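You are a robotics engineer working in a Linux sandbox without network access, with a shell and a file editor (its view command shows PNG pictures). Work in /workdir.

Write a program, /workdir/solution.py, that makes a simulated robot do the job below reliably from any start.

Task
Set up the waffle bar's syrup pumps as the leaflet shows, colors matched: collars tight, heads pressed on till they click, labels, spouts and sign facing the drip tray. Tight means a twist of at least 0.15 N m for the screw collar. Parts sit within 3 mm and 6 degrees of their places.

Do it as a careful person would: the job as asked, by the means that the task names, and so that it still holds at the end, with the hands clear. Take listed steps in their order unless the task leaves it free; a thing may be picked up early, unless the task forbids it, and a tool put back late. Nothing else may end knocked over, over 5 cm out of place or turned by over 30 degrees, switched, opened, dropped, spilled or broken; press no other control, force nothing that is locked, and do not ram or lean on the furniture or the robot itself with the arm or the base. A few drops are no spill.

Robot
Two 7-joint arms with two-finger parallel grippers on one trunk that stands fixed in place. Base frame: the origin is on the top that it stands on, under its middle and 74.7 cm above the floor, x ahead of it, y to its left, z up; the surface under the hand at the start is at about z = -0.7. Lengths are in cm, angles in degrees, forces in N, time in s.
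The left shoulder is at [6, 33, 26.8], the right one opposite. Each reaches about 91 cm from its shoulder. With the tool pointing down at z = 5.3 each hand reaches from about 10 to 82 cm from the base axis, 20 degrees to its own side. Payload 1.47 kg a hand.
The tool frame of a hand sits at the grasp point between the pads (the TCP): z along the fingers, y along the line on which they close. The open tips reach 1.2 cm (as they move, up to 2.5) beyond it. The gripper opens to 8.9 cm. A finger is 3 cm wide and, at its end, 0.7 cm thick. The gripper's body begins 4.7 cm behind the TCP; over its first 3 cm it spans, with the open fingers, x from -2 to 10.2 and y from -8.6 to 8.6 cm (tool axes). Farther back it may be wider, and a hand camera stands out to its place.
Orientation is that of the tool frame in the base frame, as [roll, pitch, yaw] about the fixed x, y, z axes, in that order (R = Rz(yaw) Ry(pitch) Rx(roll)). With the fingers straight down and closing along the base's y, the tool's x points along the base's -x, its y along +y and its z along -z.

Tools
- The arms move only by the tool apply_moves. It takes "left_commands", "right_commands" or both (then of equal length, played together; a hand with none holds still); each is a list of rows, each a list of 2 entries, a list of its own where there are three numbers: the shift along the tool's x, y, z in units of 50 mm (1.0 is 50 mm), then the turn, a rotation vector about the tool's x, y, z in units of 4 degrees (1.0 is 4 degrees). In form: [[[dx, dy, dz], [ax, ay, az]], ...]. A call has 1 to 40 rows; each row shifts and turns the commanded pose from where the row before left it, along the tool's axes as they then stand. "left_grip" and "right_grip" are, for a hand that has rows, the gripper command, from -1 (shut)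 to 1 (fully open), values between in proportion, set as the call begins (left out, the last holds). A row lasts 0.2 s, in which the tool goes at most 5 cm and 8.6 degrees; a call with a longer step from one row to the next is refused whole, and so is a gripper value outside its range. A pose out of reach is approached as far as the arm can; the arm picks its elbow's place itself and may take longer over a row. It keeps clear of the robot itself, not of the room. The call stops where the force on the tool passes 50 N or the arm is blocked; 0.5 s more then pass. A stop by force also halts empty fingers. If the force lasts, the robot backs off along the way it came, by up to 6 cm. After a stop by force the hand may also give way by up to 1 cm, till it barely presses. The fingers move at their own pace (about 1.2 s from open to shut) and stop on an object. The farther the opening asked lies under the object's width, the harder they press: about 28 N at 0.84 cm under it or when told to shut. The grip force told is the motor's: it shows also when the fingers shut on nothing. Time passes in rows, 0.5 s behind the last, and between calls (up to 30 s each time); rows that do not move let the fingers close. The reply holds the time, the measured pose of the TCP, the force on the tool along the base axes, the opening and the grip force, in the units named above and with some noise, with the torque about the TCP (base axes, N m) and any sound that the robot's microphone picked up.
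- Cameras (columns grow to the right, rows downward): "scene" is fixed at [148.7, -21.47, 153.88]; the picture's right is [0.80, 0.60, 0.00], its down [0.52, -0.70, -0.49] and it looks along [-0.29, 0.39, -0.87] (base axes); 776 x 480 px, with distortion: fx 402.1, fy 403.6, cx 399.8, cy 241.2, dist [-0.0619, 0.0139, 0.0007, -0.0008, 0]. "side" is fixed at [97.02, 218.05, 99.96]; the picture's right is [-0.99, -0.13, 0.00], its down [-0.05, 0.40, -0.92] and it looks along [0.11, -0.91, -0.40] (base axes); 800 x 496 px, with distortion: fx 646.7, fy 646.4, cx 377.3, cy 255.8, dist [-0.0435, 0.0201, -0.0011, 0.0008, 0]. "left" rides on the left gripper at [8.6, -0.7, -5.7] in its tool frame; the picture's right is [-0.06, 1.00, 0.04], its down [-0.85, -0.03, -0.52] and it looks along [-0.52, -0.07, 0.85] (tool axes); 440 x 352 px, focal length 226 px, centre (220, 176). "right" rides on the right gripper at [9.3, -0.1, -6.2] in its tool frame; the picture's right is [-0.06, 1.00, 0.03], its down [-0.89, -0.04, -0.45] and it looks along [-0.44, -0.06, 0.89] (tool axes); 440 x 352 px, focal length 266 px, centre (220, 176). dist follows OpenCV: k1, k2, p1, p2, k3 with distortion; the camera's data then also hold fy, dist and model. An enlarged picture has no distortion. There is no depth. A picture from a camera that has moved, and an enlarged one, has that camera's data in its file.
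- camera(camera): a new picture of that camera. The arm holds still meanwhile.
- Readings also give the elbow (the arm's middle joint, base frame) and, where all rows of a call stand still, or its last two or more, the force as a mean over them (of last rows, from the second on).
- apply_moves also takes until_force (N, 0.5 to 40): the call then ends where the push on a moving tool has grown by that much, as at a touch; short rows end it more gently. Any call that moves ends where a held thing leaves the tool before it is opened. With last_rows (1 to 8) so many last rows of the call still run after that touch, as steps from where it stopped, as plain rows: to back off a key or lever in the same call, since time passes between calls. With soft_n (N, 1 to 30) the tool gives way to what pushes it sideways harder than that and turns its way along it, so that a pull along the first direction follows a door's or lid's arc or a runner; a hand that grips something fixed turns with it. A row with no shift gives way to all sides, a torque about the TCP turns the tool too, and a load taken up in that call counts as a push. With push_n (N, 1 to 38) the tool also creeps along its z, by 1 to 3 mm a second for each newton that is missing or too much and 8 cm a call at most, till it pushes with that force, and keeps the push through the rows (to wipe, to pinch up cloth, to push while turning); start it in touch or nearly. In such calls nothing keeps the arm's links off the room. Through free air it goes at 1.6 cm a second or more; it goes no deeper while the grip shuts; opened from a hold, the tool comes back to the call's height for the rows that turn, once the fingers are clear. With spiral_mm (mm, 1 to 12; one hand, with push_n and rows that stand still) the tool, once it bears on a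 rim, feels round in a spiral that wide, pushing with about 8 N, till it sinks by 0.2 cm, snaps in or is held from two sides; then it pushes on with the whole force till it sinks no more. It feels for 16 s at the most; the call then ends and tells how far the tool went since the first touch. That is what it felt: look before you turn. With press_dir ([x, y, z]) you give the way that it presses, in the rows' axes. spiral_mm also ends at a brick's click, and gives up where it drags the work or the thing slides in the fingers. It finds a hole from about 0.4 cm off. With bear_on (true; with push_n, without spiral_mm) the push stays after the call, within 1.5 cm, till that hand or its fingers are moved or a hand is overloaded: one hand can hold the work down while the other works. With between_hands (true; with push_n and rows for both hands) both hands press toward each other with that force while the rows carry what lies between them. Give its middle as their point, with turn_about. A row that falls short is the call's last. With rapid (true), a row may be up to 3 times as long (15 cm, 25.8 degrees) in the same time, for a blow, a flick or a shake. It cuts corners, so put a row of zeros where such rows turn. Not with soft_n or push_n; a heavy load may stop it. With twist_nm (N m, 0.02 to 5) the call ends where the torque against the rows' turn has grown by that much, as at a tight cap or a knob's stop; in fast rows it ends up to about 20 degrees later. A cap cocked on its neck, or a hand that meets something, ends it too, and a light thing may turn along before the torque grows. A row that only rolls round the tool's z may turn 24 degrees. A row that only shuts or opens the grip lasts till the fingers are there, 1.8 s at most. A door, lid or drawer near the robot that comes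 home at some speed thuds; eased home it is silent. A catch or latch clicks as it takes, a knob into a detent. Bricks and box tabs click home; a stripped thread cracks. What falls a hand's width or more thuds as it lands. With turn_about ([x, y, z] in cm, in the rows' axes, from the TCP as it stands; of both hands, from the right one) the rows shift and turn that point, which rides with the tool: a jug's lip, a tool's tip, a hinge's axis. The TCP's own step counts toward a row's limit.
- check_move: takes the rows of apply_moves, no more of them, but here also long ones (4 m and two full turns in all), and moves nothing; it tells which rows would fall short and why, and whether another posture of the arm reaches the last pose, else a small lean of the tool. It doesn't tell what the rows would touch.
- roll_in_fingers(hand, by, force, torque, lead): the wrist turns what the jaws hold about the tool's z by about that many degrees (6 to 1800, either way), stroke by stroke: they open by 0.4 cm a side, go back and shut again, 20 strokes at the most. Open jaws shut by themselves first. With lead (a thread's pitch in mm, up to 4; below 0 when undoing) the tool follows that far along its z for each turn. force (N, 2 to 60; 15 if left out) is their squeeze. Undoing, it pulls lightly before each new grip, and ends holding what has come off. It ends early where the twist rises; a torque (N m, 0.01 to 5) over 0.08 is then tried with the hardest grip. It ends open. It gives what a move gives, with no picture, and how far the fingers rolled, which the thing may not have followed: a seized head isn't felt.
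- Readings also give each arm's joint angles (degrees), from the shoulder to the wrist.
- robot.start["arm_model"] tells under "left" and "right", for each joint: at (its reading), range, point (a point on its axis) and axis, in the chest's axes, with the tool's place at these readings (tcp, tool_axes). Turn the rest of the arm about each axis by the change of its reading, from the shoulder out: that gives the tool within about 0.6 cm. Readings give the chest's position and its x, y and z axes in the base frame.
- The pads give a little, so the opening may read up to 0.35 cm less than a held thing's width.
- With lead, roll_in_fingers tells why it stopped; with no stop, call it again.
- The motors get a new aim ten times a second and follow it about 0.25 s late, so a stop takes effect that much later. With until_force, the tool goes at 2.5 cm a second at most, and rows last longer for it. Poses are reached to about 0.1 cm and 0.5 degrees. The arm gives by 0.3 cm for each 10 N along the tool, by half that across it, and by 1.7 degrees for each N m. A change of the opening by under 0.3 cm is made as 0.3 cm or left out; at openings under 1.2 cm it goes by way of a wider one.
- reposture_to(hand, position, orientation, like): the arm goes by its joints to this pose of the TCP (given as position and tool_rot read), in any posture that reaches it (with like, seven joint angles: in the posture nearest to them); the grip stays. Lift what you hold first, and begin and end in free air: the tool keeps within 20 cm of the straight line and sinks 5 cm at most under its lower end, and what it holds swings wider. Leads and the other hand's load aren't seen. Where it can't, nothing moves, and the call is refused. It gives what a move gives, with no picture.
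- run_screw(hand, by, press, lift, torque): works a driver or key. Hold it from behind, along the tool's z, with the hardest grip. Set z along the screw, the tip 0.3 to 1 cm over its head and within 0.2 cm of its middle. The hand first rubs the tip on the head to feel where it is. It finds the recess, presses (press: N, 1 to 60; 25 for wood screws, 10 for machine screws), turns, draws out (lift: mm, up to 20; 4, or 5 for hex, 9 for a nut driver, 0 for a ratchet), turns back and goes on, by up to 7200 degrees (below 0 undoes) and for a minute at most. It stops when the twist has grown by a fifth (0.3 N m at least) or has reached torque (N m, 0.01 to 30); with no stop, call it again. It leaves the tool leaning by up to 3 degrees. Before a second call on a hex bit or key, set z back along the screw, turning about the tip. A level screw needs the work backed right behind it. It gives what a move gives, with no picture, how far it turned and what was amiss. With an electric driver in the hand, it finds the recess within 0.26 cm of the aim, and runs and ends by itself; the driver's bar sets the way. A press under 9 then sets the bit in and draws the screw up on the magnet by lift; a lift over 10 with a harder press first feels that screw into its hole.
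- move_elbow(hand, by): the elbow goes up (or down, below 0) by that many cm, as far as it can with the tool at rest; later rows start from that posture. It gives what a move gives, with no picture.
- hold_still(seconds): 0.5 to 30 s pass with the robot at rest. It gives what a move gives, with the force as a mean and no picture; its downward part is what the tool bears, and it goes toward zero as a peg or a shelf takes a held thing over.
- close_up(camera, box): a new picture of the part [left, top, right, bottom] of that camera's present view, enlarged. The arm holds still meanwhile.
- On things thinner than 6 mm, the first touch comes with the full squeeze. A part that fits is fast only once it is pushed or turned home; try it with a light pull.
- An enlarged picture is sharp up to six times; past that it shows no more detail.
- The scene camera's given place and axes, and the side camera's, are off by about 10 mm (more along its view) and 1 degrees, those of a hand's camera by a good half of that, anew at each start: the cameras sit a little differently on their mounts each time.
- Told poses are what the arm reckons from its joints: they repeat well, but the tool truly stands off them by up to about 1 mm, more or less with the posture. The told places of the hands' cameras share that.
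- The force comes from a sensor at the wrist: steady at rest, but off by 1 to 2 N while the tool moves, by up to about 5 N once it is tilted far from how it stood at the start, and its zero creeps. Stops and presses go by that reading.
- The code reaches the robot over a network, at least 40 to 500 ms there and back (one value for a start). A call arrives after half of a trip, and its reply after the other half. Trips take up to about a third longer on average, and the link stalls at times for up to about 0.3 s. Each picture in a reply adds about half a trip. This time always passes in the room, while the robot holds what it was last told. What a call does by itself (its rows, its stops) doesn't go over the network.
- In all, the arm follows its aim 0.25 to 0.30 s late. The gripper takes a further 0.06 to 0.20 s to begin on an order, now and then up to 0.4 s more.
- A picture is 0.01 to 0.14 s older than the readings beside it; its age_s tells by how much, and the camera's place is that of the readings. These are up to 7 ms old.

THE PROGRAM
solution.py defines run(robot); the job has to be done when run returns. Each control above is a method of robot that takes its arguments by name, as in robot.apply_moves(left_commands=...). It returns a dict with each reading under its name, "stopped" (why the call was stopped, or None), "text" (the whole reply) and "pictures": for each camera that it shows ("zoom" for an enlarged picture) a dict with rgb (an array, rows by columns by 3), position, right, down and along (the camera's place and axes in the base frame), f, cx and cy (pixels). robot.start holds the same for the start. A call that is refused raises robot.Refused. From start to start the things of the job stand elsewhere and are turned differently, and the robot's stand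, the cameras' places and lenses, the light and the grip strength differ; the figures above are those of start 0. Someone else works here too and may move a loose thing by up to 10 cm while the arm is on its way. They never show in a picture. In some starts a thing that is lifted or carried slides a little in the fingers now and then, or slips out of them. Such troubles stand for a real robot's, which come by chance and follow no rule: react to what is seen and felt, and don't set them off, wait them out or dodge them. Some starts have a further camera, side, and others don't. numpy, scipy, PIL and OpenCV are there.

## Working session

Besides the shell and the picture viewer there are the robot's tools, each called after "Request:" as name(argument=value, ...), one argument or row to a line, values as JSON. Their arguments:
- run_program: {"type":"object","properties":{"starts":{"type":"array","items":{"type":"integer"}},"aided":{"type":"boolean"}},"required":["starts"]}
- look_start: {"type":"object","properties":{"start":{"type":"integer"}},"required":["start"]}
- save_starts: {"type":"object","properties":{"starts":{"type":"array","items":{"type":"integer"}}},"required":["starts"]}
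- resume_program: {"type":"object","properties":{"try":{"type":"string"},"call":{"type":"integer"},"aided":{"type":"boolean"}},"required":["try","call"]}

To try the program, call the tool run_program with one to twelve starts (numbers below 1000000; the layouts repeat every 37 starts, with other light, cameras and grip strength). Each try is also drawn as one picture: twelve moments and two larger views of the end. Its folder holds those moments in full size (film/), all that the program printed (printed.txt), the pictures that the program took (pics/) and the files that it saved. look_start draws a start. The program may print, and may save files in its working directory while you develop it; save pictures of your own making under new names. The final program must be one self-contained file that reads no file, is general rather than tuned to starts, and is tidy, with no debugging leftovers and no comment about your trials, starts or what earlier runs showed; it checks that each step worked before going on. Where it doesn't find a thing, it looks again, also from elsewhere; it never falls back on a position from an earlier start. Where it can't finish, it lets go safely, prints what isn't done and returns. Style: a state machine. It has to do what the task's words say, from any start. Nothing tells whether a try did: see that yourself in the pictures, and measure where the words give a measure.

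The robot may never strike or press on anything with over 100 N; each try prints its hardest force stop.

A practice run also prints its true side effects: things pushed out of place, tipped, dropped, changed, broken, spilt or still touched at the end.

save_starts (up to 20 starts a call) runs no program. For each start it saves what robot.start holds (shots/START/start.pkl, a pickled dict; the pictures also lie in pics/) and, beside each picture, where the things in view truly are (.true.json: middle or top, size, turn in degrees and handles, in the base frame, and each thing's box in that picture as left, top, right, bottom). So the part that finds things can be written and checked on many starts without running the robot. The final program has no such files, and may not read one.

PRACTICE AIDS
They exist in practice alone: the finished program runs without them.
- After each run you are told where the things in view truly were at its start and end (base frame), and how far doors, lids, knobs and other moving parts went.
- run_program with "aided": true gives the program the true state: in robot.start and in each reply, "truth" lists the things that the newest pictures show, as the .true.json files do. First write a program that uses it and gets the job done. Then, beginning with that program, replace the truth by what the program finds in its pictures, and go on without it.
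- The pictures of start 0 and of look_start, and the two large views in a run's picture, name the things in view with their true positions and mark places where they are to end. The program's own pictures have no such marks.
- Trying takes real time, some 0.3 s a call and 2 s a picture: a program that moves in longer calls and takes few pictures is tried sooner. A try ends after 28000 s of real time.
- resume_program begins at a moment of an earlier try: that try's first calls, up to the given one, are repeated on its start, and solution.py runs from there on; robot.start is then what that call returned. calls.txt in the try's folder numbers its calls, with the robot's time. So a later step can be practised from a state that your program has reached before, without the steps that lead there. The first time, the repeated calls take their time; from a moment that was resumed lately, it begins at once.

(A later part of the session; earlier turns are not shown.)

```bash
cd /workdir && cat src/p6_move.py src/p7_plan.py
```

```text
# ------------------------------------------------------------------ moving

OPEN, CRUISE = 8.9, 11.5
PICTURE = np.array([440, 352])
STILL = [[0, 0, 0], [0, 0, 0]]
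RISES = (0, 4, 9, 15, 22)


class Obstacles:
    """The table, the board and the things to keep clear of."""

    def __init__(self, board, things):
        self.board, self.things = board, things
        self.cloud = np.vstack([carry(thing.pose, thing.shape.skin) for thing in things])
        self.tree = cKDTree(self.cloud[np.concatenate([np.full(len(thing.shape.skin), thing.shape is not PEDESTAL) for thing in things])])

    def room(self, shape, pose, most=2.0):
        """How far a shape stays from the things."""
        corners = carry(pose, shape.corners)
        near = self.cloud[((self.cloud > corners.min(0) - most) & (self.cloud < corners.max(0) + most)).all(1)]
        return shape.distance(carry(inverse(pose), near)).min(initial=most)

    def headroom(self, shape, pose):
        """How far a shape stays from the board and the table."""
        return over_floor(self.board, carry(pose, shape.corners)).min()

    def link_room(self, spines):
        """How far arms stay from everything; each is given by a chain of points along its links."""
        beads = np.stack([spines[:, k] * (1 - share) + spines[:, k + 1] * share for k in range(3) for share in np.linspace(0.16, 1, 7)])
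        apart = np.minimum(self.tree.query(beads, distance_upper_bound=15)[0], beads[..., 2] - self.board[2, 3])
        return np.minimum(apart[:3].min(0) - SHOULDER_RADIUS, apart[3:].min(0) - LINK_RADIUS)


def why_stopped(reply):
    return reply.get("stopped") or next((key for key in reply if "out of reach" in key), None)


class Arm:
    """One arm with its gripper and camera; both arms share the readings."""

    def __init__(self, robot, side, readings):
        self.robot, self.side, self.readings = robot, side, readings
        self.chain = Chain(readings["arm_model"][side], readings["chest position"], readings["chest axes"])
        self.shoulder, self.aim = self.chain.points[0], self.pose
        self.outward = np.sign(self.shoulder[1])
        picture = readings["pictures"][side]
        self.mount = inverse(self.pose) @ frame(picture["position"], picture["right"], picture["along"])
        self.focus, self.lens = picture["f"], Lens()
        self.held, self.hold, self.imprint, self.held_width, self.heard = None, None, None, 0.0, ""

    def reading(self, name):
        return np.array(self.readings[f"{self.side}_{name}"])

    @property
    def pose(self):
        T = shift(*self.reading("position"))
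        T[:3, :3] = Rotation.from_euler("xyz", self.reading("tool_rot"), degrees=True).as_matrix()
        return T

    @property
    def width(self):
        return float(self.reading("gripper_width"))

    def body(self):
        """The links and the gripper, as things."""
        spine = self.chain.forward(self.reading("joint angles")[None])[1][0, SPINE]
        links = Shape([("vague", rod(a, b, LINK_RADIUS)) for a, b in zip(spine, spine[1:])], [spine], grain=2.5)
        return [Thing("links", links, np.eye(4)), Thing("hand", hand(self.width), self.pose)]

    def call(self, control, aim=None, **arguments):
        """Calls the robot, keeping its readings, its commanded pose and its sounds; what is held has to stay held."""
        reply = getattr(self.robot, control)(**arguments)
        self.readings.update(reply)
        self.aim = self.pose if aim is None or why_stopped(reply) else aim
        self.heard += str(reply.get("heard") or "")
        if self.held:
            self.held.pose = self.pose @ self.hold
            if "left the tool" in str(why_stopped(reply)) or self.width < max(self.held_width - 1.1, self.held_width * 0.4):
                self.held.gone, self.held = True, None
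                raise Trouble("the part slipped out of the fingers")
        return reply

    def rows(self, rows, aim=None, **options):
        return why_stopped(self.call("apply_moves", aim, **{f"{self.side}_commands": rows}, **options))

    def line(self, goal, step=2.0, **options):
        """Moves straight to a pose in rows of about this step; gives why it was stopped, if it was."""
        length, swing = gap(self.aim, goal)
        poses = [blend(self.aim, goal, share) for share in np.linspace(0, 1, int(max(length / step, swing / 6)) + 2)]
        for first in range(0, len(poses) - 1, 40):
            leg = poses[first:first + 41]
            rows = [[list((inverse(a) @ b)[:3, 3] / 5), list(turn_between(a, b) / 4)] for a, b in zip(leg, leg[1:])]
            stopped = self.rows(rows, leg[-1], **options)
            if stopped:
                return stopped
        return None

    def swing(self, goal, joints, stages):
        """Moves to a pose by the joints, in so many stages; gives why it was stopped, if it was."""
        postures = np.linspace(self.reading("joint angles"), joints, stages + 1)[1:]
        for pose, posture in zip([*self.chain.forward(postures)[0][:-1], goal], postures):
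            stopped = why_stopped(self.call("reposture_to", pose, hand=self.side, position=list(pose[:3, 3]), like=list(posture),
                                            orientation=list(Rotation.from_matrix(pose[:3, :3]).as_euler("xyz", degrees=True))))
            if stopped:
                return stopped
        return None

    def grip(self, width):
        self.rows([STILL], self.aim, **{f"{self.side}_grip": float(np.clip(2 * width / OPEN - 1, -1, 1))})

    def bear_down(self, most):
        """Pushes down harder and harder, giving way sideways, until something clicks or the push is this hard."""
        rest = self.reading("force")
        for _ in range(int(6 + most / 3)):
            force = self.reading("force") - rest
            if "snap" in self.heard or force[2] > most or self.line(shift(*0.025 * force[:2], -0.2) @ self.aim):
                break
        self.line(self.pose)

    def bodies(self, pose):
        return [(hand(self.width), pose)] + ([(self.held.shape, pose @ self.hold)] if self.held else [])

    def room(self, obstacles, pose):
        """How far the gripper and what it holds would stay from the things."""
        return min(obstacles.room(*body) for body in self.bodies(pose))

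    def height(self, obstacles, pose):
        """How far the gripper and what it holds would stay over the board."""
        return min(carry(at, shape.corners)[:, 2].min() for shape, at in self.bodies(pose)) - obstacles.board[2, 3]

    def can_swing(self, obstacles, start, end):
        """Whether the joints can go straight from one posture to another, high over all that may lie about."""
        poses, points, _ = self.chain.forward(np.linspace(start, end, int(np.abs((end - start) * [3, 3, 2, 3, 2, 2, 1]).max() / 10) + 2))
        return (obstacles.link_room(points[:, SPINE]).min() > 0
                and all(self.height(obstacles, pose) > CRUISE - 1.2 for pose in poses)
                and all(self.room(obstacles, pose) > 1.2 for pose in poses))

    def route(self, goal, obstacles, level):
        """The lowest way to a pose from some level up: the poses and postures to swing through between rising and sinking."""
        ends = [shift(z=max(CRUISE - self.height(obstacles, pose), 0) + rise) @ pose for pose in (self.aim, goal) for rise in RISES]
        bends = [shift(x, y * self.outward, 36) @ turn(spin * Z) @ DOWN for x, y in ((48, 30), (54, 5)) for spin in (180, 90, -90)]
        poses, count = ends + bends, len(RISES)
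        joints, reached, _ = self.chain.solve(poses)
        joints[:count, 6] += 360 * np.round((self.reading("joint angles")[6] - joints[:count, 6]) / 360)
        if not reached[0]:
            joints[0], reached[0] = self.reading("joint angles"), True
        usable = [k for k, pose in enumerate(poses) if reached[k] and self.room(obstacles, pose) > 1.2]
        pairs = sorted(((a, b) for a in usable for b in usable if a < count <= b < 2 * count and a + b - count >= level),
                       key=lambda pair: pair[0] ** 2 + (pair[1] - count) ** 2)
        free = functools.lru_cache(maxsize=None)(lambda a, b: self.can_swing(obstacles, joints[a], joints[b]))
        for way in pairs + [(a, bend, b) for a, b in pairs for bend in usable if bend >= 2 * count]:
            if all(map(free, way, way[1:])):
                return [(poses[k], joints[k]) for k in way]
        raise NoWay(f"the {self.side} arm has no free way")

    def travel(self, goal, obstacles):
        """Goes to a pose: straight up, over by the joints, and gently down."""
        for level, stages in ((0, 1), (0, 3), (2, 6), (4, 6), (6, 1)):
            (top, _), *swings = self.route(goal, obstacles, level)
            stopped = gap(top, self.aim)[0] > 0.3 and self.line(top)
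            try:
                for pose, joints in swings:
                    stopped = stopped or self.swing(pose, joints, stages)
            except self.robot.Refused:
                continue
            stopped = stopped or gap(goal, self.aim)[0] > 0.01 and self.line(goal, 0.5, until_force=10)
            if stopped:
                raise Trouble(f"the {self.side} arm did not get there: {stopped}")
            return
        raise NoWay(f"the {self.side} arm has no free way")

    def facing(self, eye):
        """The tool's pose that puts the camera at this pose."""
        return eye @ inverse(self.mount)

    def shoot(self, points=None):
        """A view from the hand's camera, enlarged on these points."""
        low, high = np.zeros(2), PICTURE
        if points is not None:
            seen = carry(inverse(self.pose @ self.mount @ self.lens.offset), points)
            pixels = np.clip(PICTURE / 2 + self.focus * seen[:, :2] / np.maximum(seen[:, 2:], 1), 0, PICTURE)
            half = PICTURE / 2 * max(np.max(np.ptp(pixels, axis=0) / PICTURE), 0.25)
            middle = np.clip((pixels.min(0) + pixels.max(0)) / 2, half, PICTURE - half)
            low, high = middle - half, middle + half
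        picture = self.call("close_up", self.aim, camera=self.side, box=[round(float(v), 2) for v in (*low, *high)])["pictures"]["zoom"]
        return View(picture, self.lens, self.mount, self.width)


# ------------------------------------------------------------------ planning

class Grasp:
    """A way to hold a part: the tool's pose in the part's frame, the width between the pads, and how poor a hold it is."""

    def __init__(self, pose, width, cost):
        self.pose, self.width, self.cost = pose, width, cost


def pinches(tips, width, tilt=0, cost=0.0, spins=(0, 180), about=np.eye(4)):
    """Grasps that close along y with the fingertips at a point, come from above tilted toward x, and are spun about z."""
    tool = shift(*tips) @ turn(tilt * Y) @ DOWN @ shift(z=-reach_of_tips(width))
    return [Grasp(turn(spin * Z) @ about @ tool @ turn(flip * Z), width, cost) for spin in spins for flip in (0, 180)]


def tilted_pinches(middle, width, depths, tilts, spins, about=np.eye(4)):
    """Pinches round a point at several tilts and depths; the deep ones along the part's axis are the best."""
    return [grasp for tilt in tilts for k, depth in enumerate(depths)
            for grasp in pinches(middle - depth * turn(tilt * Y)[:3, 2], width, tilt,
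                                 min(abs(tilt), 180 - abs(tilt)) / 15 + 0.7 * k, spins, about)]


def shaft_pinches(start, width, tilts, depths, cost):
    """Pinches on a shaft from some height up; those in which the camera would see it end on are poor."""
    return [Grasp(grasp.pose, width, cost + 0.8 * k + 1.5 * (grasp.pose[2, 0] > 0.5))
            for tilt in tilts for k, depth in enumerate(depths if tilt else [0])
            for grasp in pinches((-depth, 0, start + 1.35 * np.sin(np.radians(tilt))), width, tilt, spins=ALL_ROUND)]


ALL_ROUND = range(0, 360, 15)
ACROSS = turn(90 * Z)
GRASPS = {
    "tray": [g for x in (0, 1, -1, 2, -2, 3.5, -3.5) for g in pinches((x, 2.56, 0.95), 0.29, cost=abs(x))],
    "grate": [g for x in (0, 1, -1, 2, -2, 3, -3, 4.5, -4.5) for g in pinches((x, 0, 0.7), 5.4, cost=abs(x) / 2, spins=[0])],
    "crock": tilted_pinches(5.4 * Z, 5.4, (1.0, 0.3), (0, 15, 30, 45, 60), (0, 90, 180, 270)),
    "barrel": shaft_pinches(7.25, 1.4, (0, 20, 35, 45, 55, 65, 75), (0.6, 0.35, 0.1), 0.0)
              + shaft_pinches(8.95, 0.73, (0, 50, 70), (0.7, 0.35), 3.0),
    "collar": tilted_pinches(0.8 * Z, 3.73, (0.45, 0.2), (0, 20, 45, 70), ALL_ROUND)
              + [g for x in (0.5, 0.9) for g in pinches((x, 0, 0.35), 3.73, cost=2 * x, spins=ALL_ROUND)],
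    "head": tilted_pinches(1.95 * Z, 2.78, (1.0, 0.5), (0, 20, -20, 45, -45, 70), [0], ACROSS)
            + [g for side in (20, -20) for g in pinches(0.95 * Z, 2.78, cost=1.5, spins=[90 + side])]
            + [g for x in (0.7, -0.7) for g in pinches((x, 0, 0.95), 2.78, cost=2, spins=(70, 90, 110))],
    "sign": tilted_pinches(8.5 * Z, 0.8, (1.8, 0.8), (0, 20, 45), (0, 180))
            + tilted_pinches(7.5 * Z, 5.6, (-0.3, -0.8, -1.1), (45, 60), (0, 180), ACROSS),
}
PASSES = {
    "tray": [g for x in (5, -5, 7, -7) for g in pinches((x, 0, 0.4), 5.4, cost=abs(x), spins=[0]) + pinches((x, 0, 1.2), 5.4, 180, abs(x), [0])],
    "grate": [g for x in (3, -3, 6, -6) for g in pinches((x, 0, 0.4), 5.4, cost=abs(x), spins=[0]) + pinches((x, 0, 1.1), 5.4, 180, abs(x), [0])],
    "crock": tilted_pinches(1.8 * Z, 5.4, (1.0, 0.3), (90, 120, 150, 180), (0, 90, 180, 270)),
    "barrel": tilted_pinches(4.6 * Z, 1.6, (0.5, 0.2), (90, 110, 135), ALL_ROUND)
              + [g for z, width in ((3.8, 1.6), (3.0, 1.6), (9.2, 1.4), (10.7, 0.73), (0.9, 0.6))
                 for g in tilted_pinches(z * Z, width, (0.45, 0.12), [82], ALL_ROUND)],
    "collar": tilted_pinches(0.8 * Z, 3.73, (0.4, 0.1), (90, 110, 135, 160, 180), ALL_ROUND),
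    "head": tilted_pinches(0.6 * Z, 1.85, (0.5, 0.1), (160, 180), ALL_ROUND)
            + tilted_pinches(-0.2 * Z, 1.85, (0.6, 0.3), (90, 115, 140), ALL_ROUND),
    "sign": tilted_pinches(1.5 * Z, 0.8, (1.8, 0.8), (180, 160, 135), (0, 180))
            + tilted_pinches(2.5 * Z, 5.6, (0.2,), [90], (0, 180), ACROSS),
}
MEETING = shift(48, 0, 40)


def strain(arm, poses, obstacles):
    """How awkward these tool poses are for an arm: endless where it can't take them."""
    joints, reached, spines = arm.chain.solve(poses)
    room = obstacles.link_room(spines)
    lean = angle(np.array(poses)[:, :3, 2], -Z)
    cost = ((lean / 45) ** 2 + 3 * ramp(joints[:, 0] - arm.chain.shy, 0, -10)
            + 2 * ramp(np.abs(joints[:, 6]), 140, 170) + 2 * ramp(joints[:, 3], 55, 36)
            + 2 * ramp(joints[:, 3], 160, 175) + 3 * ramp(room, 4, 0) + 2 * ramp(np.abs(joints[:, 4]), 70, 140))
    return np.where(reached & (room > 0) & (np.abs(joints[:, 6]) < 168) & (np.abs(joints[:, 5]) > 12), cost, np.inf)


def strain_up_to(rise, arm, poses, obstacles):
    """The worst strain of these poses, of those so far over them, and of those drawn back from there."""
    raised = [shift(z=rise) @ pose for pose in poses]
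    return strain(arm, poses + raised + [shift(z=-3) @ pose @ shift(z=-6) for pose in raised], obstacles).reshape(3, -1).max(0)


def squeeze(obstacles, pose, width, way):
    """How tight a fit it is all along the way to open round something of this width, and how wide to open."""
    best = (np.inf, width + 1)
    if obstacles.headroom(hand(width), pose) > 0.15:
        for play, cost in ((2.2, 0.0), (1.4, 0.4), (0.7, 1.5)):
            if cost < best[0] and obstacles.headroom(hand(width + play), pose) > 0.1:
                room = min([obstacles.room(hand(width), pose)] + [obstacles.room(hand(width + play), step @ pose) for step in way])
                best = min(best, (cost + 3 * ramp(room, 0.6, 0.0) if room > 0 else np.inf, width + play))
    return best


def back_along(pose):
    return [shift(*-distance * pose[:3, 2]) for distance in (0, 1.5, 3.5)]


def plan_place(arm, hold, width, place, obstacles):
    """The cost, the part's spin and the opening of the best way to set a held part at its place."""
    fitting, best = place.fitting, NOTHING
    tools = [place.seat @ shift(z=fitting.drop) @ turn(spin * Z) @ inverse(hold) for spin in fitting.spins]
    if angle(tools[0][:3, 2], -Z) < 88:
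        costs = strain_up_to(fitting.entry + 6, arm, tools, obstacles)
        for i in np.argsort(costs):
            if costs[i] < best[0]:
                tight, opening = squeeze(obstacles, tools[i], width, back_along(tools[i]))
                best = cheaper(best, (costs[i] + tight, fitting.spins[i], opening))
    return best


def plan_meeting(giver, taker, hold, width, place, obstacles):
    """The cost, the part's pose and the taker's grasp of a way to hand a part over so that it can be set at its place."""
    givers = Obstacles(np.eye(4), [Thing("hand", hand(width + play, whole), inverse(hold)) for play, whole in ((0, False), (1.2, True))])
    takes = (take for take in sorted(GRASPS[place.name], key=lambda grasp: grasp.cost)
             if angle(take.pose[:3, 2], hold[2, :3]) > 80
             and all(givers.room(hand(take.width + play), take.pose) > 0.2 for play in (0, 1.4)))
    turns = [turn(yaw * Z) @ frame((0, 0, 0), X, taker.outward * Y) @ turn((spin + 7) * Z) for yaw in (-25, 0, 25) for spin in range(0, 360, 30)]
    for take in itertools.islice(takes, 4):
        rest = take.cost + plan_place(taker, inverse(take.pose), take.width, place, obstacles)[0]
        if rest < np.inf:
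            poses = [MEETING @ each @ inverse(frame(take.pose[:3, 3], hold[1, :3] + 0.1 * hold[0, :3], hold[2, :3] - take.pose[:3, 2])) for each in turns]
            costs = (strain(giver, [pose @ inverse(hold) for pose in poses], obstacles)
                     + strain(taker, [pose @ take.pose for pose in poses], obstacles))
            if costs.min() < np.inf:
                return rest + costs.min() / 10, poses[costs.argmin()], take
    return NOTHING


def plan_pick(arm, part, grasps, obstacles, failed, then):
    """The cost, the grasp and the opening of the best way to pick up a part, unlike the tool poses that failed.

    then(arm, grasp) tells what the rest costs.
    """
    grasps = [grasp for grasp in grasps if angle((part.pose @ grasp.pose)[:3, 2], -Z) < 66
              and obstacles.headroom(hand(grasp.width), part.pose @ grasp.pose) > 0.15]
    tools, picks, best = [part.pose @ grasp.pose for grasp in grasps], [], NOTHING
    if not grasps:
        return best
    costs = strain_up_to(CRUISE, arm, tools, obstacles)
    costs += [grasp.cost + abs(angle(tool[:3, 1], Z) - 90) / 15 for grasp, tool in zip(grasps, tools)]
    costs += [3 * sum(gap(tool, miss)[0] < 1 and abs(tool[:3, 1] @ miss[:3, 1]) > 0.9 for miss in failed) for tool in tools]
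    for i in np.argsort(costs)[:np.isfinite(costs).sum()]:
        if len(picks) < 24:
            tight, opening = squeeze(obstacles, tools[i], grasps[i].width, back_along(tools[i]) + [shift(z=2), shift(z=5)])
            picks += [(costs[i] + tight, grasps[i], opening)] * bool(tight < np.inf)
    for cost, grasp, opening in sorted(picks, key=lambda pick: pick[0]):
        if cost < best[0]:
            best = cheaper(best, (cost + then(arm, grasp), grasp, opening))
    return best


def eye_at(target, bearing, height, distance):
    """A camera that looks at a target along a bearing, from so many degrees above it."""
    return shift(*target) @ turn(bearing * Z) @ turn((height - 90) * Y) @ frame(distance * Z, Y, -Z)


def plan_looks(arm, points, distance, obstacles, screens, earlier, front):
    """Tool poses from which the camera sees these points past the screens, and from another side than in the earlier views."""
    target = (points.min(0) + points.max(0)) / 2
    eyes = [eye_at(target, bearing, height, distance + more)
            for bearing in range(0, 360, 20) for height in (42, 54, 66, 80) for more in (0, 3, 9)]
    tools = [arm.facing(eye) for eye in eyes]
    places = np.array(eyes)[:, :3, 3] - target
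    costs = 0.5 * strain(arm, tools, obstacles) + np.linalg.norm(places, axis=1) / 7 + 1.5 * ramp(angle(places, Z), 45, 10)
    costs += [gap(arm.aim, tool)[1] / 150 for tool in tools]
    costs += sum(5 * ramp(angle(places, view.pose[:3, 3] - target), 65, 0) for view in earlier)
    if front is not None:
        costs += angle(places, front) / 12
    best = [(np.inf, None)] * 4
    for i in np.argsort(costs):
        if costs[i] < best[-1][0] and arm.height(obstacles, tools[i]) > CRUISE and arm.room(obstacles, tools[i]) > 1.9:
            hidden = 1 - in_sight(points, eyes[i][:3, 3], screens, 0.0).mean()
            best = sorted(best + [(costs[i] + 6 * hidden, tools[i])], key=lambda way: way[0])[:-1]
    return [tool for _, tool in best if tool is not None]
```

```bash
cd /workdir && sed -n 1,330p src/p8_job.py
```

```text
# ------------------------------------------------------------------ the workplace

class Fitting:
    """How a part goes home.

    Its seat is so high over the board. It may touch from the entry above that, is in once it is no higher than snug,
    may be let drop by a little, and may be turned by any of the spins.
    """

    def __init__(self, height, entry, snug, drop=0.0, spins=(0,)):
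        self.height, self.entry, self.snug, self.drop, self.spins = height, entry, snug, drop, spins


FITTINGS = {"tray": Fitting(0.7, 0.7, 0.42, drop=0.3, spins=(0, 180)),
            "grate": Fitting(1.9, 0.6, 0.52, drop=0.45, spins=(0, 180)),
            "crock": Fitting(1.2, 2.6, 0.7),
            "barrel": Fitting(3.6, 6.6, 0.7, spins=ALL_ROUND),
            "collar": Fitting(9.3, 4.5, 1.0, spins=ALL_ROUND),
            "head": Fitting(12.35, 1.45, 1.15),
            "sign": Fitting(1.8, 2.0, 1.2)}
STOCK = [("sign", None, 1), ("grate", None, 1), ("tray", None, 1),
         *((name, colour, 1) for name in ("head", "crock") for colour in COLOURS), ("collar", None, 3), ("barrel", None, 3)]
TABLE = np.array([(18, -66), (82, 70)])
PATCHES = [((x, y), (x + 32, y + 34)) for x in (18, 50) for y in (-66, -32, 2, 36)]
SURVEY = [(38, 46, 42, -8, 80), (48, 22, 32, -90, 60), (70, 6, 30, 180, 55), (60, 14, 42, 180, 85),
          (58, 42, 42, 180, 80), (46, 42, 42, 180, 80), (40, -2, 32, 0, 72), (38, 22, 42, 8, 80)]
TRIES, TWIST = 7, 0.25


class Place:
    """Where in the caddy one part has to end, and the place that it sits on."""

    def __init__(self, name, caddy, spot, colour=None, base=None):
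        self.name, self.caddy, self.base, self.fitting = name, caddy, base, FITTINGS[name]
        self.title, self.colour = f"{colour} pump's {name}" if colour else name, None if KINDS[name].paint else colour
        self.spot = shift(*spot, self.fitting.height)
        self.part, self.secured, self.done, self.tries, self.failed = None, False, False, 0, []

    @property
    def seat(self):
        seat = self.caddy.pose @ self.spot
        if self.base and self.base.done:
            seat[:2, 3] = carry(self.base.part.pose, self.base.part.shape.corners[:, 2].max() * Z)[:2]
        return seat

    def misfit(self):
        """How far the part is off this place: sideways, up or down, and turned."""
        shape, pose, seat = self.part.shape, self.part.pose, self.seat
        turned = angle(pose[:3, 2], Z)
        if self.fitting.spins is not ALL_ROUND:
            turned = min(gap(seat @ turn(spin * Z), pose)[1] for spin in self.fitting.spins)
        return (np.linalg.norm((carry(pose, shape.middle * Z) - carry(seat, shape.middle * Z))[:2]),
                np.abs(carry(pose, shape.corners) - carry(seat, shape.corners))[:, 2].max(), turned)

    def holds(self):
        """Whether the part sits here as it should."""
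        return bool(np.all(np.array(self.misfit()) < (0.45, 0.35, 4.0 if self.name == "head" else 5.5)))

    def bears(self):
        """Whether a collar or a head is on its pump, if not yet home."""
        aside = np.linalg.norm((self.part.pose - self.seat)[:2, 3])
        return (self.name in ("collar", "head") and aside < 0.7 and angle(self.part.pose[:3, 2], Z) < 12
                and abs((self.part.pose - self.seat)[2, 3]) < self.fitting.snug)


def surroundings(thing, margin):
    """Points that enclose a thing with a margin."""
    corners = carry(thing.pose, thing.shape.corners)
    return np.vstack([corners + margin * way for way in (X, -X, Y, -Y)])


def area_round(spot, reach):
    return np.clip([spot[:2] - reach, spot[:2] + reach], *TABLE) + [[-1], [1]]


def sprinkle(thing):
    """A few points all over a thing."""
    return carry(thing.pose, thing.shape.skin[::len(thing.shape.skin) // 50])


class Workplace:
    """The arms and what is known to stand on the table, with the means to get about and to look."""

    def __init__(self, robot):
        readings = dict(robot.start)
        self.robot, self.arms = robot, [Arm(robot, side, readings) for side in ("right", "left")]
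        self.arm, self.board, self.caddy = self.arms[0], shift(42, 0, 0) @ turn(90 * Z), None
        self.things, self.ghosts, self.places, self.views = [], [], [], []

    def other(self, arm):
        return self.arms[arm is self.arms[0]]

    def named(self, name):
        return [thing for thing in self.things if thing.name == name]

    def besides(self, *left_out, arms=True):
        """The known things but for these, the arms' pedestals, and the other arm."""
        return ([thing for thing in self.things if thing not in left_out] + (self.other(self.arm).body() if arms else [])
                + [Thing("pedestal", PEDESTAL, shift(*arm.shoulder)) for arm in self.arms])

    def obstacles(self, *left_out, arms=True):
        return Obstacles(self.board, self.besides(self.arm.held, *left_out, arms=arms))

    def travel(self, *poses):
        """Goes to the first of these poses that there is a way to."""
        for pose in poses:
            with contextlib.suppress(NoWay):
                return self.arm.travel(pose, self.obstacles())
        raise NoWay(f"the {self.arm.side} arm has no free way")

    def park(self):
        rests = [shift(36, 58 * self.arm.outward, z) @ turn(spin * Z) @ DOWN for z in (30, 40) for spin in (-90, 90)]
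        if min(gap(self.arm.aim, rest)[0] for rest in rests) > 3:
            self.travel(*sorted(rests, key=lambda rest: sum(gap(self.arm.aim, rest))))

    def use(self, arm):
        """Goes on with this arm, with the other one out of its way."""
        self.arm = self.other(arm)
        self.park()
        self.arm = arm

    def nearer(self, point):
        return self.arms[int(point[1] > -4 * self.arm.outward)]

    def look(self, points, framed, distance, earlier=(), front=None, subject=None):
        """A view of some points from a new side, enlarged to what is framed."""
        if not self.arm.held and self.arm.width < OPEN - 0.5:
            self.arm.line(shift(z=max(CRUISE - self.arm.height(self.obstacles(), self.arm.aim), 0)) @ self.arm.aim)
            self.arm.grip(OPEN)
        self.travel(*plan_looks(self.arm, points, distance, self.obstacles(), self.besides(subject, self.arm.held), earlier, front))
        return self.arm.shoot(framed)

    def look_at(self, thing, earlier, front=None):
        return self.look(sprinkle(thing), surroundings(thing, 4), 19 + 0.6 * thing.shape.radius, earlier, front, thing)

    def look_round(self, spot, count=3):
        """Some wide views of the table round a spot."""
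        views = []
        while len(views) < count:
            views.append(self.look(box((-8, 0, 8), (-8, 0, 8), [self.board[2, 3] + 2]) + [*spot, 0], None, 27, views))
        return views

    def tour(self, offset):
        """Views of the whole table, from both hands."""
        views = []
        for arm in self.arms:
            self.use(arm)
            for x, y, z, bearing, height in SURVEY:
                with contextlib.suppress(NoWay):
                    self.travel(arm.facing(eye_at((x, (y + offset) * arm.outward, z), (bearing + 2 * offset) * arm.outward, height, 0)))
                    if arm.width < OPEN - 0.5:
                        arm.grip(OPEN)
                    views.append(arm.shoot())
        return views

    def calibrate(self, views):
        """Finds the caddy, and sets the cameras' places right by it and their colours by the board."""
        lenses, best = [arm.lens for arm in self.arms], NOTHING
        for lens in lenses:
            lens.reset()
        for _, pose in distinct(search("caddy", None, views, [], self.board, [TABLE]))[:4]:
            for lens in lenses:
                lens.reset()
            for reach in (3, 1.5, 1, 0.5):
                pose, share = fit(CADDY, pose, views, reach=reach, slack=(3, 3, 2, 0.01, 0.01, 5), lenses=lenses)
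            best = cheaper(best, (1 - share, pose, [lens.offset for lens in lenses]))
        if best[0] > 0.58:
            raise Trouble("the caddy was not found")
        self.board, self.caddy = best[1], Thing("caddy", CADDY, best[1])
        self.things = [self.caddy, Thing("holders", HOLDERS, self.board)]
        wood = carry(self.board, box(range(-37, 43, 2), range(-27, 5, 2), [0]))
        for lens, offset in zip(lenses, best[2]):
            lens.offset = offset
            colours = np.vstack([view.colours(wood[view.shows(wood, self.things)]) for view in views if view.lens is lens])
            lens.cast = np.float32(np.median(colours, 0) - np.log([225, 200, 150]))

    def lacking(self):
        """The sorts of parts of which some are not known, and how many."""
        known = [(thing.name, thing.colour) for thing in self.things]
        return [(name, colour, count - known.count((name, colour))) for name, colour, count in STOCK
                if known.count((name, colour)) < count]

    def note(self, name, colour, count, views, areas, guesses=(), least=POSSIBLE):
        """Adds the likeliest things of a sort in these views to the known ones."""
        found = []
        for score, pose in search(name, colour, views, self.things, self.board, areas, guesses):
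            thing = Thing(name, KINDS[name].shape, pose, colour, least < SURE)
            score *= 0.6 ** sum(np.linalg.norm(ghost.middle - thing.middle) < 2.5 for ghost in self.ghosts if ghost.name == name)
            score *= ramp(sum(view.shows(sprinkle(thing), []).mean() for view in views), 0.5, 2.5)
            found.append((score, thing))
        for score, thing in sorted(found, key=lambda each: -each[0]):
            within = not areas or np.all((TABLE[0] < thing.middle[:2]) & (thing.middle[:2] < TABLE[1]))
            if count and score > least and within and outside(self.named(name), sprinkle(thing), 0.3).mean() > 0.75:
                self.things.append(thing)
                count -= 1

    def note_lacking(self, views):
        """Adds the parts that are lacking, as far as these views show them in their holders or on the table."""
        racks = {"barrel": [self.board @ shift(*tube) @ shift(z=0.3) for tube in TUBES], "sign": [self.board @ shift(*STAND)]}
        for least, areas in ((SURE, [TABLE]), (SURE, [TABLE]), (POSSIBLE, PATCHES)):
            for name, colour, count in self.lacking():
                self.note(name, colour, count, views, areas, racks.get(name, ()), least)

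    def refine(self, part, views):
        """Fits a part to these views; one that nearly stands upright does so, and a round one keeps its spin."""
        others, corners = self.besides(part), part.shape.corners
        slips = np.arange(-5, 6) / 2 if part.name == "tray" else [0]
        fits = [fit(part.shape, part.pose @ shift(slip), views, others, 0.4) for slip in slips]
        pose = fits[np.argmax([share - 0.005 * abs(slip) for slip, (_, share) in zip(slips, fits)])][0]
        if part.name == "grate":
            pose, _ = fit(GRATE, onto_slits(pose, views, others), views, others, 0.2)
        upright = frame((0, 0, 0), pose[:3, 0], Z)
        upright = placed(upright, carry(pose, part.shape.middle) - carry(upright, part.shape.middle))
        if part.shape.stray(pose, upright) < 0.14 + part.shape.radius / 120:
            pose, _ = fit(part.shape, upright, views, others, 0.3, (1, 1, 1, 0.01, 0.01, 15))
            lift = over_floor(self.board, carry(pose, corners)).min()
            pose = shift(z=-lift * (abs(lift) < 0.3)) @ pose
        part.pose = frame(pose[:3, 3], part.pose[:3, 0], pose[:3, 2]) if FITTINGS[part.name].spins is ALL_ROUND else pose

    def examine(self, part, least):
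        """Looks closely at a part from several sides, twice if it lies off the middle; one that isn't there is forgotten."""
        self.use(self.nearer(part.middle))
        for _ in range(2):
            self.views, spot = [], part.middle
            while len(self.views) < 3:
                self.views.append(self.look_at(part, self.views))
            score, pose = search(part.name, part.colour, self.views, self.besides(part), self.board,
                                 [area_round(spot, part.shape.radius)], [part.pose], tumbles=4)[0]
            if score < least:
                self.things.remove(part)
                self.ghosts.append(part)
                return False
            part.pose, part.doubtful = pose, False
            if np.linalg.norm(part.middle - spot) < 2.5:
                break
        self.refine(part, self.views)
        return True

    def follow_caddy(self, views, areas=()):
        """Keeps track of the caddy, which may slide, and of what sits in it."""
        caddy, others = self.caddy, self.besides(self.caddy)
        if sum(len(view.outline(CADDY, caddy.pose, others)) for view in views) < 60:
            return
        poses = [pose for _, pose in distinct(search("caddy", None, views, others, self.board, areas, [caddy.pose]))[:4]] if areas else [caddy.pose]
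        pose, share = max((fit(CADDY, shift(z=self.board[2, 3] - pose[2, 3]) @ pose, views, others, 0.8, (1, 1, 0.001, 0.01, 0.01, 3))
                           for pose in poses), key=lambda each: each[1])
        if share < 0.32:
            raise Trouble("the caddy is not where it was")
        if np.any(np.array(gap(pose, caddy.pose)) > (0.18, 0.8)):
            move = pose @ inverse(caddy.pose)
            for thing in [caddy] + [place.part for place in self.places if place.done]:
                thing.pose = move @ thing.pose

    def review_hold(self):
        """Looks whether the part has slid in the fingers, and allows for that."""
        arm, part = self.arm, self.arm.held
        slide = arm.imprint.slide(arm.shoot(surroundings(part, 1.5)), reach_of_tips(arm.width))
        if slide is not None:
            arm.hold = slide @ arm.hold
            part.pose = arm.pose @ arm.hold
        return slide is not None


# ------------------------------------------------------------------ the job

class Job(Workplace):
    """The state machine: each state is a method that gives the next one."""

    def __init__(self, robot):
        super().__init__(robot)
        self.place, self.grasp, self.opening, self.aside, self.lie, self.goal = None, None, OPEN, False, None, None
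        self.setbacks = self.tours = self.seeks = self.inspections = 0

    def run(self):
        state = self.survey
        while state:
            try:
                state = state()
            except (Trouble, self.robot.Refused, ValueError, LookupError) as trouble:
                print(f"{self.place.title if self.place else 'survey'}: {trouble}")
                self.setbacks += 1
                if self.place:
                    self.place.tries += 1
                state = None if state == self.finish else self.finish if self.setbacks > 45 else self.recover
        missing = [place.title for place in self.places if not place.done] if self.places else ["everything"]
        print(f"Not done: {', '.join(missing)}." if missing else "The syrup pumps are set up.")

    def next_tour(self):
        self.tours += 1
        return self.tour((9, 0, 5, -6)[self.tours % 4])

    def survey(self):
        """Finds the caddy, the leaflet behind it and the parts."""
        views = self.next_tour()
        self.calibrate(views)
        behind = [self.board @ shift(x, y, -0.8) @ turn(spin * Z) for x in range(-10, 11, 4) for y in (17, 20, 23, 26) for spin in (-6, 0, 6)]
        self.note("leaflet", None, 1, views, (), behind)
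        for arm, leaflet in itertools.product(self.arms, self.named("leaflet")):
            arm.chain.mind(leaflet)
        self.note("sign", None, 1, views, (), [self.board @ shift(*STAND)])
        self.note_lacking(views)
        return self.read_labels

    def read_labels(self):
        """Reads which colour belongs in which pocket, and lists the places in the leaflet's order."""
        caddy, views, lead = self.caddy, [], 0.0
        patches = [box(x + np.linspace(-3.1, 3.1, 20), [-4.02], np.linspace(2.8, 3.6, 4)) for x in POCKETS]
        points = carry(caddy.pose, np.vstack(patches))
        while lead < 0.2:
            if len(views) > 3:
                raise Trouble("the caddy's labels can't be read")
            views.append(self.look(points, None, 24, views, -caddy.pose[:3, 1]))
            shares = [{colour: wears(colour, caddy.pose, patch, views, self.besides(caddy)) or 0 for colour in COLOURS} for patch in patches]
            *_, (second, _), (first, order) = sorted((sum(share[colour] for share, colour in zip(shares, order)), order)
                                                     for order in itertools.permutations(COLOURS))
            lead = first - second
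        self.places, row = [Place("tray", caddy, RECESS), Place("grate", caddy, np.add(RECESS, (0, -0.05)))], [None] * 3
        for name in ("crock", "barrel", "collar", "head"):
            row = [Place(name, caddy, (x, 0), colour, base) for x, colour, base in zip(POCKETS, order, row)]
            self.places += row
        self.places.append(Place("sign", caddy, SLOT))
        return self.take_stock

    def take_stock(self):
        """Looks closely at the doubtful parts, and for the lacking ones, since they may be in the way."""
        for part in sorted(self.things, key=lambda thing: -thing.middle[1]):
            if part.doubtful and part.name in FITTINGS:
                part.doubtful = False
```

```bash
cd /workdir && sed -n 331,660p src/p8_job.py
```

```text
                self.examine(part, LIKELY * 0.93 ** self.seeks)
        return self.seek if self.lacking() and self.seeks < 2 else self.choose

    def seek(self):
        """Looks for the lacking parts in among the holders, and then over the whole table again."""
        spot = carry(self.board, np.mean(TUBES, 0))[:2]
        self.seeks += 1
        self.use(self.nearer(spot))
        views = self.look_round(spot, 5)
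        for name, colour, count in self.lacking():
            self.note(name, colour, count, views, [area_round(spot, reach) for reach in (6, 10, 14)], least=0.5 * 0.9 ** self.seeks)
        if self.lacking():
            self.note_lacking(self.next_tour())
        return self.take_stock

    def choose(self):
        """Takes the next place of the leaflet's present step, and a part for it."""
        waiting = [place for place in self.places if not place.done]
        if not waiting:
            return self.inspect if self.inspections < 2 else self.finish
        self.place = place = min((each for each in waiting if each.name == waiting[0].name), key=lambda each: each.tries // 3)
        if place.tries > TRIES + 1:
            return self.finish
        taken = [each.part for each in self.places]
        loose = [thing for thing in self.things if (thing.name, thing.colour) == (place.name, place.colour) and thing not in taken]
        place.part = place.part or max(loose, key=lambda thing: thing.middle[2], default=None)
        place.tries += not place.part
        return self.locate if place.part else self.seek

    def locate(self):
        """Sees exactly how the part lies."""
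        place, part = self.place, self.place.part
        if part.gone:
            self.things.remove(part)
            return self.trace
        if not self.examine(part, LIKELY * 0.9 ** place.tries):
            place.tries += 1
            return self.trace
        while part.name in MARKS:
            part.pose, sure = marked_way(part, self.views, self.besides(part))
            if sure or len(self.views) > 5:
                break
            self.views.append(self.look_at(part, self.views, -part.pose[:3, 1]))
        if place.bears() and not (place.secured and place.holds()):
            return self.tighten if part.name == "collar" else self.aim_spout
        place.done = place.holds()
        return self.choose if place.done else self.plan

    def trace(self):
        """Looks for a part round where it last was."""
        place, last, spot = self.place, self.place.part.pose, np.clip(self.place.part.middle[:2], *TABLE)
        place.part, place.secured = None, False
        self.note(place.name, place.colour, 1, self.look_round(spot), [area_round(spot, 16)], [last, place.seat])
        return self.choose

    def plan(self):
        """Chooses the arm and the grasp: to set the part in, else to lay it elsewhere if that helps, else to hand it over."""
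        place, part = self.place, self.place.part
        if place.fitting.spins is ALL_ROUND:
            part.pose = frame(part.pose[:3, 3], Z + 0.01 * X, part.pose[:3, 2])
        obstacles, bare = self.obstacles(part, arms=False), self.obstacles(*self.things, arms=False)
        lowest = carry(part.pose, part.shape.corners)[:, 2].min()
        handy = Thing(part.name, part.shape, shift(*(self.caddy.middle - part.middle)[:2], self.board[2, 3] - lowest) @ part.pose)

        def setting(arm, grasp):
            return plan_place(arm, inverse(grasp.pose), grasp.width, place, obstacles)[0]

        def passing(arm, grasp):
            return plan_meeting(arm, self.other(arm), inverse(grasp.pose), grasp.width, place, obstacles)[0]

        def shifting(arm, grasp):
            return np.linalg.norm(grasp.pose[:3, 3] - part.shape.middle) / 3

        def purposes():
            yield setting
            ill_placed = plan_pick(self.arm, handy, GRASPS[part.name], bare, [], setting)[0] < np.inf
            yield from (shifting, passing) if ill_placed else (passing, shifting)

        for purpose in purposes():
            grasps = GRASPS[part.name] + PASSES.get(part.name, []) * (purpose is not setting)
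            for arm in (self.arm, self.other(self.arm)):
                cost, self.grasp, self.opening = plan_pick(arm, part, grasps, obstacles, place.failed, purpose)
                if cost < np.inf:
                    self.use(arm)
                    self.aside = purpose is shifting
                    return self.pick
        self.opening = OPEN
        raise Trouble("there is no way to grasp the part")

    def pick(self):
        """Makes sure that the part is still there, grasps it and lifts it."""
        arm, part, grasp = self.arm, self.place.part, self.grasp
        hover = grasp.pose @ shift(z=min(carry(inverse(grasp.pose), part.shape.corners)[:, 2].min(), 0) - 4)
        arm.grip(max(self.opening, 5))
        self.place.failed.append(part.pose @ grasp.pose)
        self.travel(part.pose @ hover)
        view, others = arm.shoot(surroundings(part, 2)), self.besides(part)
        pose, share = fit(part.shape, part.pose, [view], others, 0.6, (0.5, 0.5, 0.03, 0.5, 0.5, 3))
        _, before = fit(part.shape, part.pose, self.views, others, 0.2)
        least = (0.3 if part.name == "collar" else 0.6) * 0.85 ** self.place.tries * before
        if view.shows(sprinkle(part), others).mean() > 0.3 and (share < least or gap(pose, part.pose)[0] > 0.5):
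            raise Trouble("the part is not where it was")
        if view.lens is self.views[0].lens:
            self.refine(part, self.views + [view])
        else:
            part.pose = pose
        self.lie, self.place.secured = part.pose, False
        self.seize(hover)
        self.place.failed.pop()
        if arm.line(shift(z=3.5) @ arm.aim, 0.5, until_force=20):
            arm.line(shift(z=-gap(arm.pose, self.lie @ grasp.pose)[0]) @ arm.aim, 0.5, until_force=20)
            self.let_go()
            raise Trouble("the part is caught")
        return self.put_down if self.aside else self.carry_over

    def seize(self, hover):
        """Moves in on the part from a pose beside it and shuts the fingers on it."""
        arm, part, grasp = self.arm, self.place.part, self.grasp
        goal = part.pose @ grasp.pose
        arm.grip(self.opening)
        arm.line(part.pose @ hover)
        if arm.line(goal, 0.3, until_force=5):
            if gap(arm.pose, goal)[0] > 0.3:
                raise Trouble("the fingers met something")
            arm.line(arm.aim @ shift(z=-0.15))
        arm.grip(0)
        if abs(arm.width - grasp.width) > min(0.3, 0.6 * grasp.width):
            part.gone = arm.width < 0.4 * grasp.width
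            self.ghosts += [part] * part.gone
            raise Trouble("the fingers did not get the part")
        arm.held, arm.held_width = part, arm.width
        arm.hold = shift(*(inverse(arm.pose) @ goal)[:3, 3] * (1, 0, 1)) @ inverse(grasp.pose)
        arm.imprint = Imprint(part.shape, arm.hold, arm.shoot(surroundings(part, 1.5)))

    def carry_over(self):
        """Brings the part over its place and lines it up by the hand's camera."""
        arm, place, self.arm.heard = self.arm, self.place, ""
        for _ in range(4):
            cost, spin, opening = plan_place(arm, arm.hold, arm.held_width, place, self.obstacles())
            if cost == np.inf:
                return self.hand_over
            over = turn(spin * Z) @ shift(z=place.fitting.entry + 1.5)
            self.travel(place.seat @ over @ inverse(arm.hold))
            self.follow_caddy([arm.shoot()])
            if not self.review_hold():
                break
        self.goal, self.opening = place.seat @ turn(spin * Z), opening
        arm.line(shift(z=place.fitting.entry + 0.7) @ self.goal @ inverse(arm.hold), 0.3, until_force=5)
        return self.insert

    def hand_over(self):
        """Passes the part to the other hand, which takes it so that it can be set in."""
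        giver, taker, part = self.arm, self.other(self.arm), self.place.part
        cost, pose, self.grasp = plan_meeting(giver, taker, giver.hold, giver.held_width, self.place, self.obstacles(arms=False))
        if cost == np.inf:
            return self.put_down
        self.travel(pose @ inverse(giver.hold))
        self.review_hold()
        self.arm, self.opening, hover = taker, self.grasp.width + 1.4, self.grasp.pose @ shift(z=-7)
        taker.grip(OPEN)
        self.travel(part.pose @ hover)
        view = taker.shoot(surroundings(part, 2))
        part.pose, share = fit(part.shape, part.pose, [view], self.besides(part), 0.6, (0.2, 0.2, 0.05, 0.3, 0.3, 2), taker.pose)
        giver.rows([STILL], giver.aim)
        self.seize(hover)
        giver.held, self.lie = None, self.place.seat
        giver.grip(giver.width + 1.2)
        giver.line(giver.aim @ shift(z=-8), 1.0)
        self.use(taker)
        return self.carry_over

    def put_down(self):
        """Lays the held part on a free spot of the board, to be grasped anew."""
        arm, obstacles, shape = self.arm, self.obstacles(), self.arm.held.shape
        tool, self.opening = self.lie @ inverse(arm.hold), arm.held_width + 1.2
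        middle = carry(self.lie, shape.middle)
        self.place.tries += 1
        spots = carry(self.board, box(range(-32, 40, 3), range(-22, 3, 3), [middle[2] - self.board[2, 3] + 1 - arm.height(obstacles, tool)]))
        tools = [shift(*spot - middle) @ tool for spot in spots]
        costs = (strain_up_to(CRUISE, arm, tools, obstacles) + np.linalg.norm(spots - middle, axis=1) / 20
                 + 4 * ramp(obstacles.tree.query(spots)[0], 11, 4) + [9 * ramp(arm.room(obstacles, each), 2, 1) for each in tools])
        self.travel(*(shift(z=CRUISE - 1) @ tools[i] for i in np.argsort(costs)[:5]))
        self.set_free()
        return self.choose

    def set_free(self):
        """Lowers the held part until it bears, and lets go."""
        self.arm.line(shift(z=-0.6 - self.arm.height(self.obstacles(), self.arm.aim)) @ self.arm.aim, 0.2, until_force=4)
        self.let_go()

    def let_go(self):
        """Opens the fingers and draws them back."""
        arm = self.arm
        arm.held = None
        arm.grip(max(self.opening, arm.width + 0.6))
        arm.line(arm.aim @ shift(z=-5), 1.0)

    def above_seat(self):
        return self.arm.held.pose[2, 3] - self.goal[2, 3]

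    def insert(self):
        """Lowers the part into its place, feeling for the opening where it lands on the rim."""
        arm, place, snug = self.arm, self.place, self.place.fitting.snug
        arm.line(shift(z=-0.5) @ self.goal @ inverse(arm.hold), 0.12, until_force=4)
        if self.above_seat() > snug:
            felt = arm.rows([STILL] * 4, push_n=10, spiral_mm=4, press_dir=list(-arm.pose[2, :3]))
            if self.above_seat() > snug + 0.4 * ("sank" in str(felt)) and "snap" not in arm.heard:
                raise Trouble("the part does not go in")
        pose = place.part.pose
        if place.name == "head":
            arm.bear_down(16)
            place.secured = "snap" in arm.heard
        self.let_go()
        place.part.pose = placed(self.goal, (*pose[:2, 3], self.goal[2, 3]))
        return self.check if place.secured else {"collar": self.tighten, "head": self.press}.get(place.name, self.check)

    def over_pump(self, tips, width):
        """The easiest pose with the tool straight down on the part's axis and its fingertips so high over the seat."""
        spot = shift(*self.place.part.pose[:2, 3], self.place.seat[2, 3] + tips + reach_of_tips(width))
        tools = [spot @ turn(spin * Z) @ DOWN for spin in ALL_ROUND]
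        return tools[np.argmin(strain(self.arm, tools, self.obstacles()) + [gap(tool, self.arm.aim)[1] / 90 for tool in tools])]

    def tighten(self):
        """Screws the collar down until the twist rises; one that came tight too soon is undone first."""
        arm, place = self.arm, self.place
        tool, self.opening = self.over_pump(0.95, 3.73), 5.5
        arm.grip(self.opening)
        self.travel(shift(z=5) @ tool)
        if arm.line(tool, 0.4, until_force=5):
            raise Trouble("the fingers met something")
        for by in [-360] * place.secured + [540] * 3:
            reply = arm.call("roll_in_fingers", hand=arm.side, by=by, force=15, torque=TWIST if by > 0 else 3 * TWIST, lead=3 * np.sign(by))
            place.secured = by > 0 and "rose to the torque" in str(why_stopped(reply))
            if place.secured:
                break
        self.let_go()
        if not place.secured:
            raise Trouble("the collar does not come tight")
        return self.check

    def aim_spout(self):
        """Turns a head on its stem until its spout faces the tray."""
        arm, place, part = self.arm, self.place, self.place.part
        if place.misfit()[2] > 3:
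            part.pose, self.opening = frame(part.pose[:3, 3], part.pose[:3, 0], Z), 5.0
            grasps = GRASPS["head"][:2]
            self.grasp = grasps[np.argmin(strain(arm, [part.pose @ grasp.pose for grasp in grasps], self.obstacles()))]
            hover = shift(z=5) @ self.grasp.pose
            self.travel(part.pose @ hover)
            self.seize(hover)
            arm.held, part.pose = None, placed(place.seat, part.pose[:3, 3])
            arm.line(part.pose @ inverse(arm.hold), twist_nm=0.3)
            self.let_go()
        return self.press

    def press(self):
        """Presses on the head with the shut fingertips until it clicks."""
        arm, place, self.arm.heard = self.arm, self.place, ""
        tool = self.over_pump(2.1, 0)
        arm.grip(0)
        self.travel(shift(z=3) @ tool)
        if not arm.line(tool, 0.15, until_force=4):
            raise Trouble("the head is not on its stem")
        arm.bear_down(20 if place.secured else 41)
        arm.line(shift(z=5) @ tool, 1.0)
        place.secured = place.secured or "snap" in arm.heard or place.tries > 2
        if not place.secured:
            raise Trouble("the head does not click")
        return self.check

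    def check(self):
        """Looks whether the part sits at its place."""
        place, part, views, wide = self.place, self.place.part, [], []
        while len(views) < 2:
            views.append(self.look_at(part, views, None if views else -self.caddy.pose[:3, 1]))
            wide.append(self.arm.shoot())
        self.follow_caddy(wide)
        others = self.besides(part)
        score, part.pose = search(part.name, part.colour, views, others, self.board, (), [part.pose, placed(part.pose, place.seat[:3, 3])])[0]
        self.refine(part, views)
        marked, sure = marked_way(part, views, others) if part.name in MARKS else (part.pose, True)
        if score < POSSIBLE or not place.holds() or sure and gap(marked, part.pose)[1] > 45:
            raise Trouble("the part does not sit right")
        place.done = True
        return self.choose

    def inspect(self):
        """Looks once more whether all parts still sit at their places."""
        self.inspections += 1
        points, views = np.vstack([sprinkle(place.part)[::10] for place in self.places]), []
        for side in (-1, 0, 1):
            views.append(self.look(points, points, 28, views, self.caddy.pose[:3, :3] @ (side, -1, 1)))
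        self.follow_caddy(views)
        for place in self.places:
            pose, share = fit(place.part.shape, place.part.pose, views, self.besides(place.part), 0.6, (0.2, 0.2, 0.2, 1, 1, 5))
            hidden = place.name in ("tray", "barrel")
            place.done = hidden or share > 0.15 and place.part.shape.stray(pose, place.part.pose) < 0.5
        return self.finish if all(place.done for place in self.places) else self.choose

    def recover(self):
        """Gets clear after a setback."""
        if not self.places:
            return self.survey if self.setbacks < 4 else self.finish
        arm = self.arm
        if not arm.held and arm.room(self.obstacles(), arm.pose) < 1.2:
            self.let_go()
        if self.other(arm).held:
            self.use(self.other(arm))
            return self.put_down
        if not arm.held:
            return self.choose
        spot = self.caddy.middle[:2]
        if self.place.tries % 2 and self.place.tries < TRIES:
            self.follow_caddy(self.look_round(spot), [area_round(spot, 26)])
            return self.carry_over
        return self.put_down

    def finish(self):
        """Lets go of what is held and takes both hands out of the way."""
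        for self.arm in (self.arm, self.other(self.arm)):
            if self.arm.held:
                self.set_free()
            self.park()


def run(robot):
    Job(robot).run()
```

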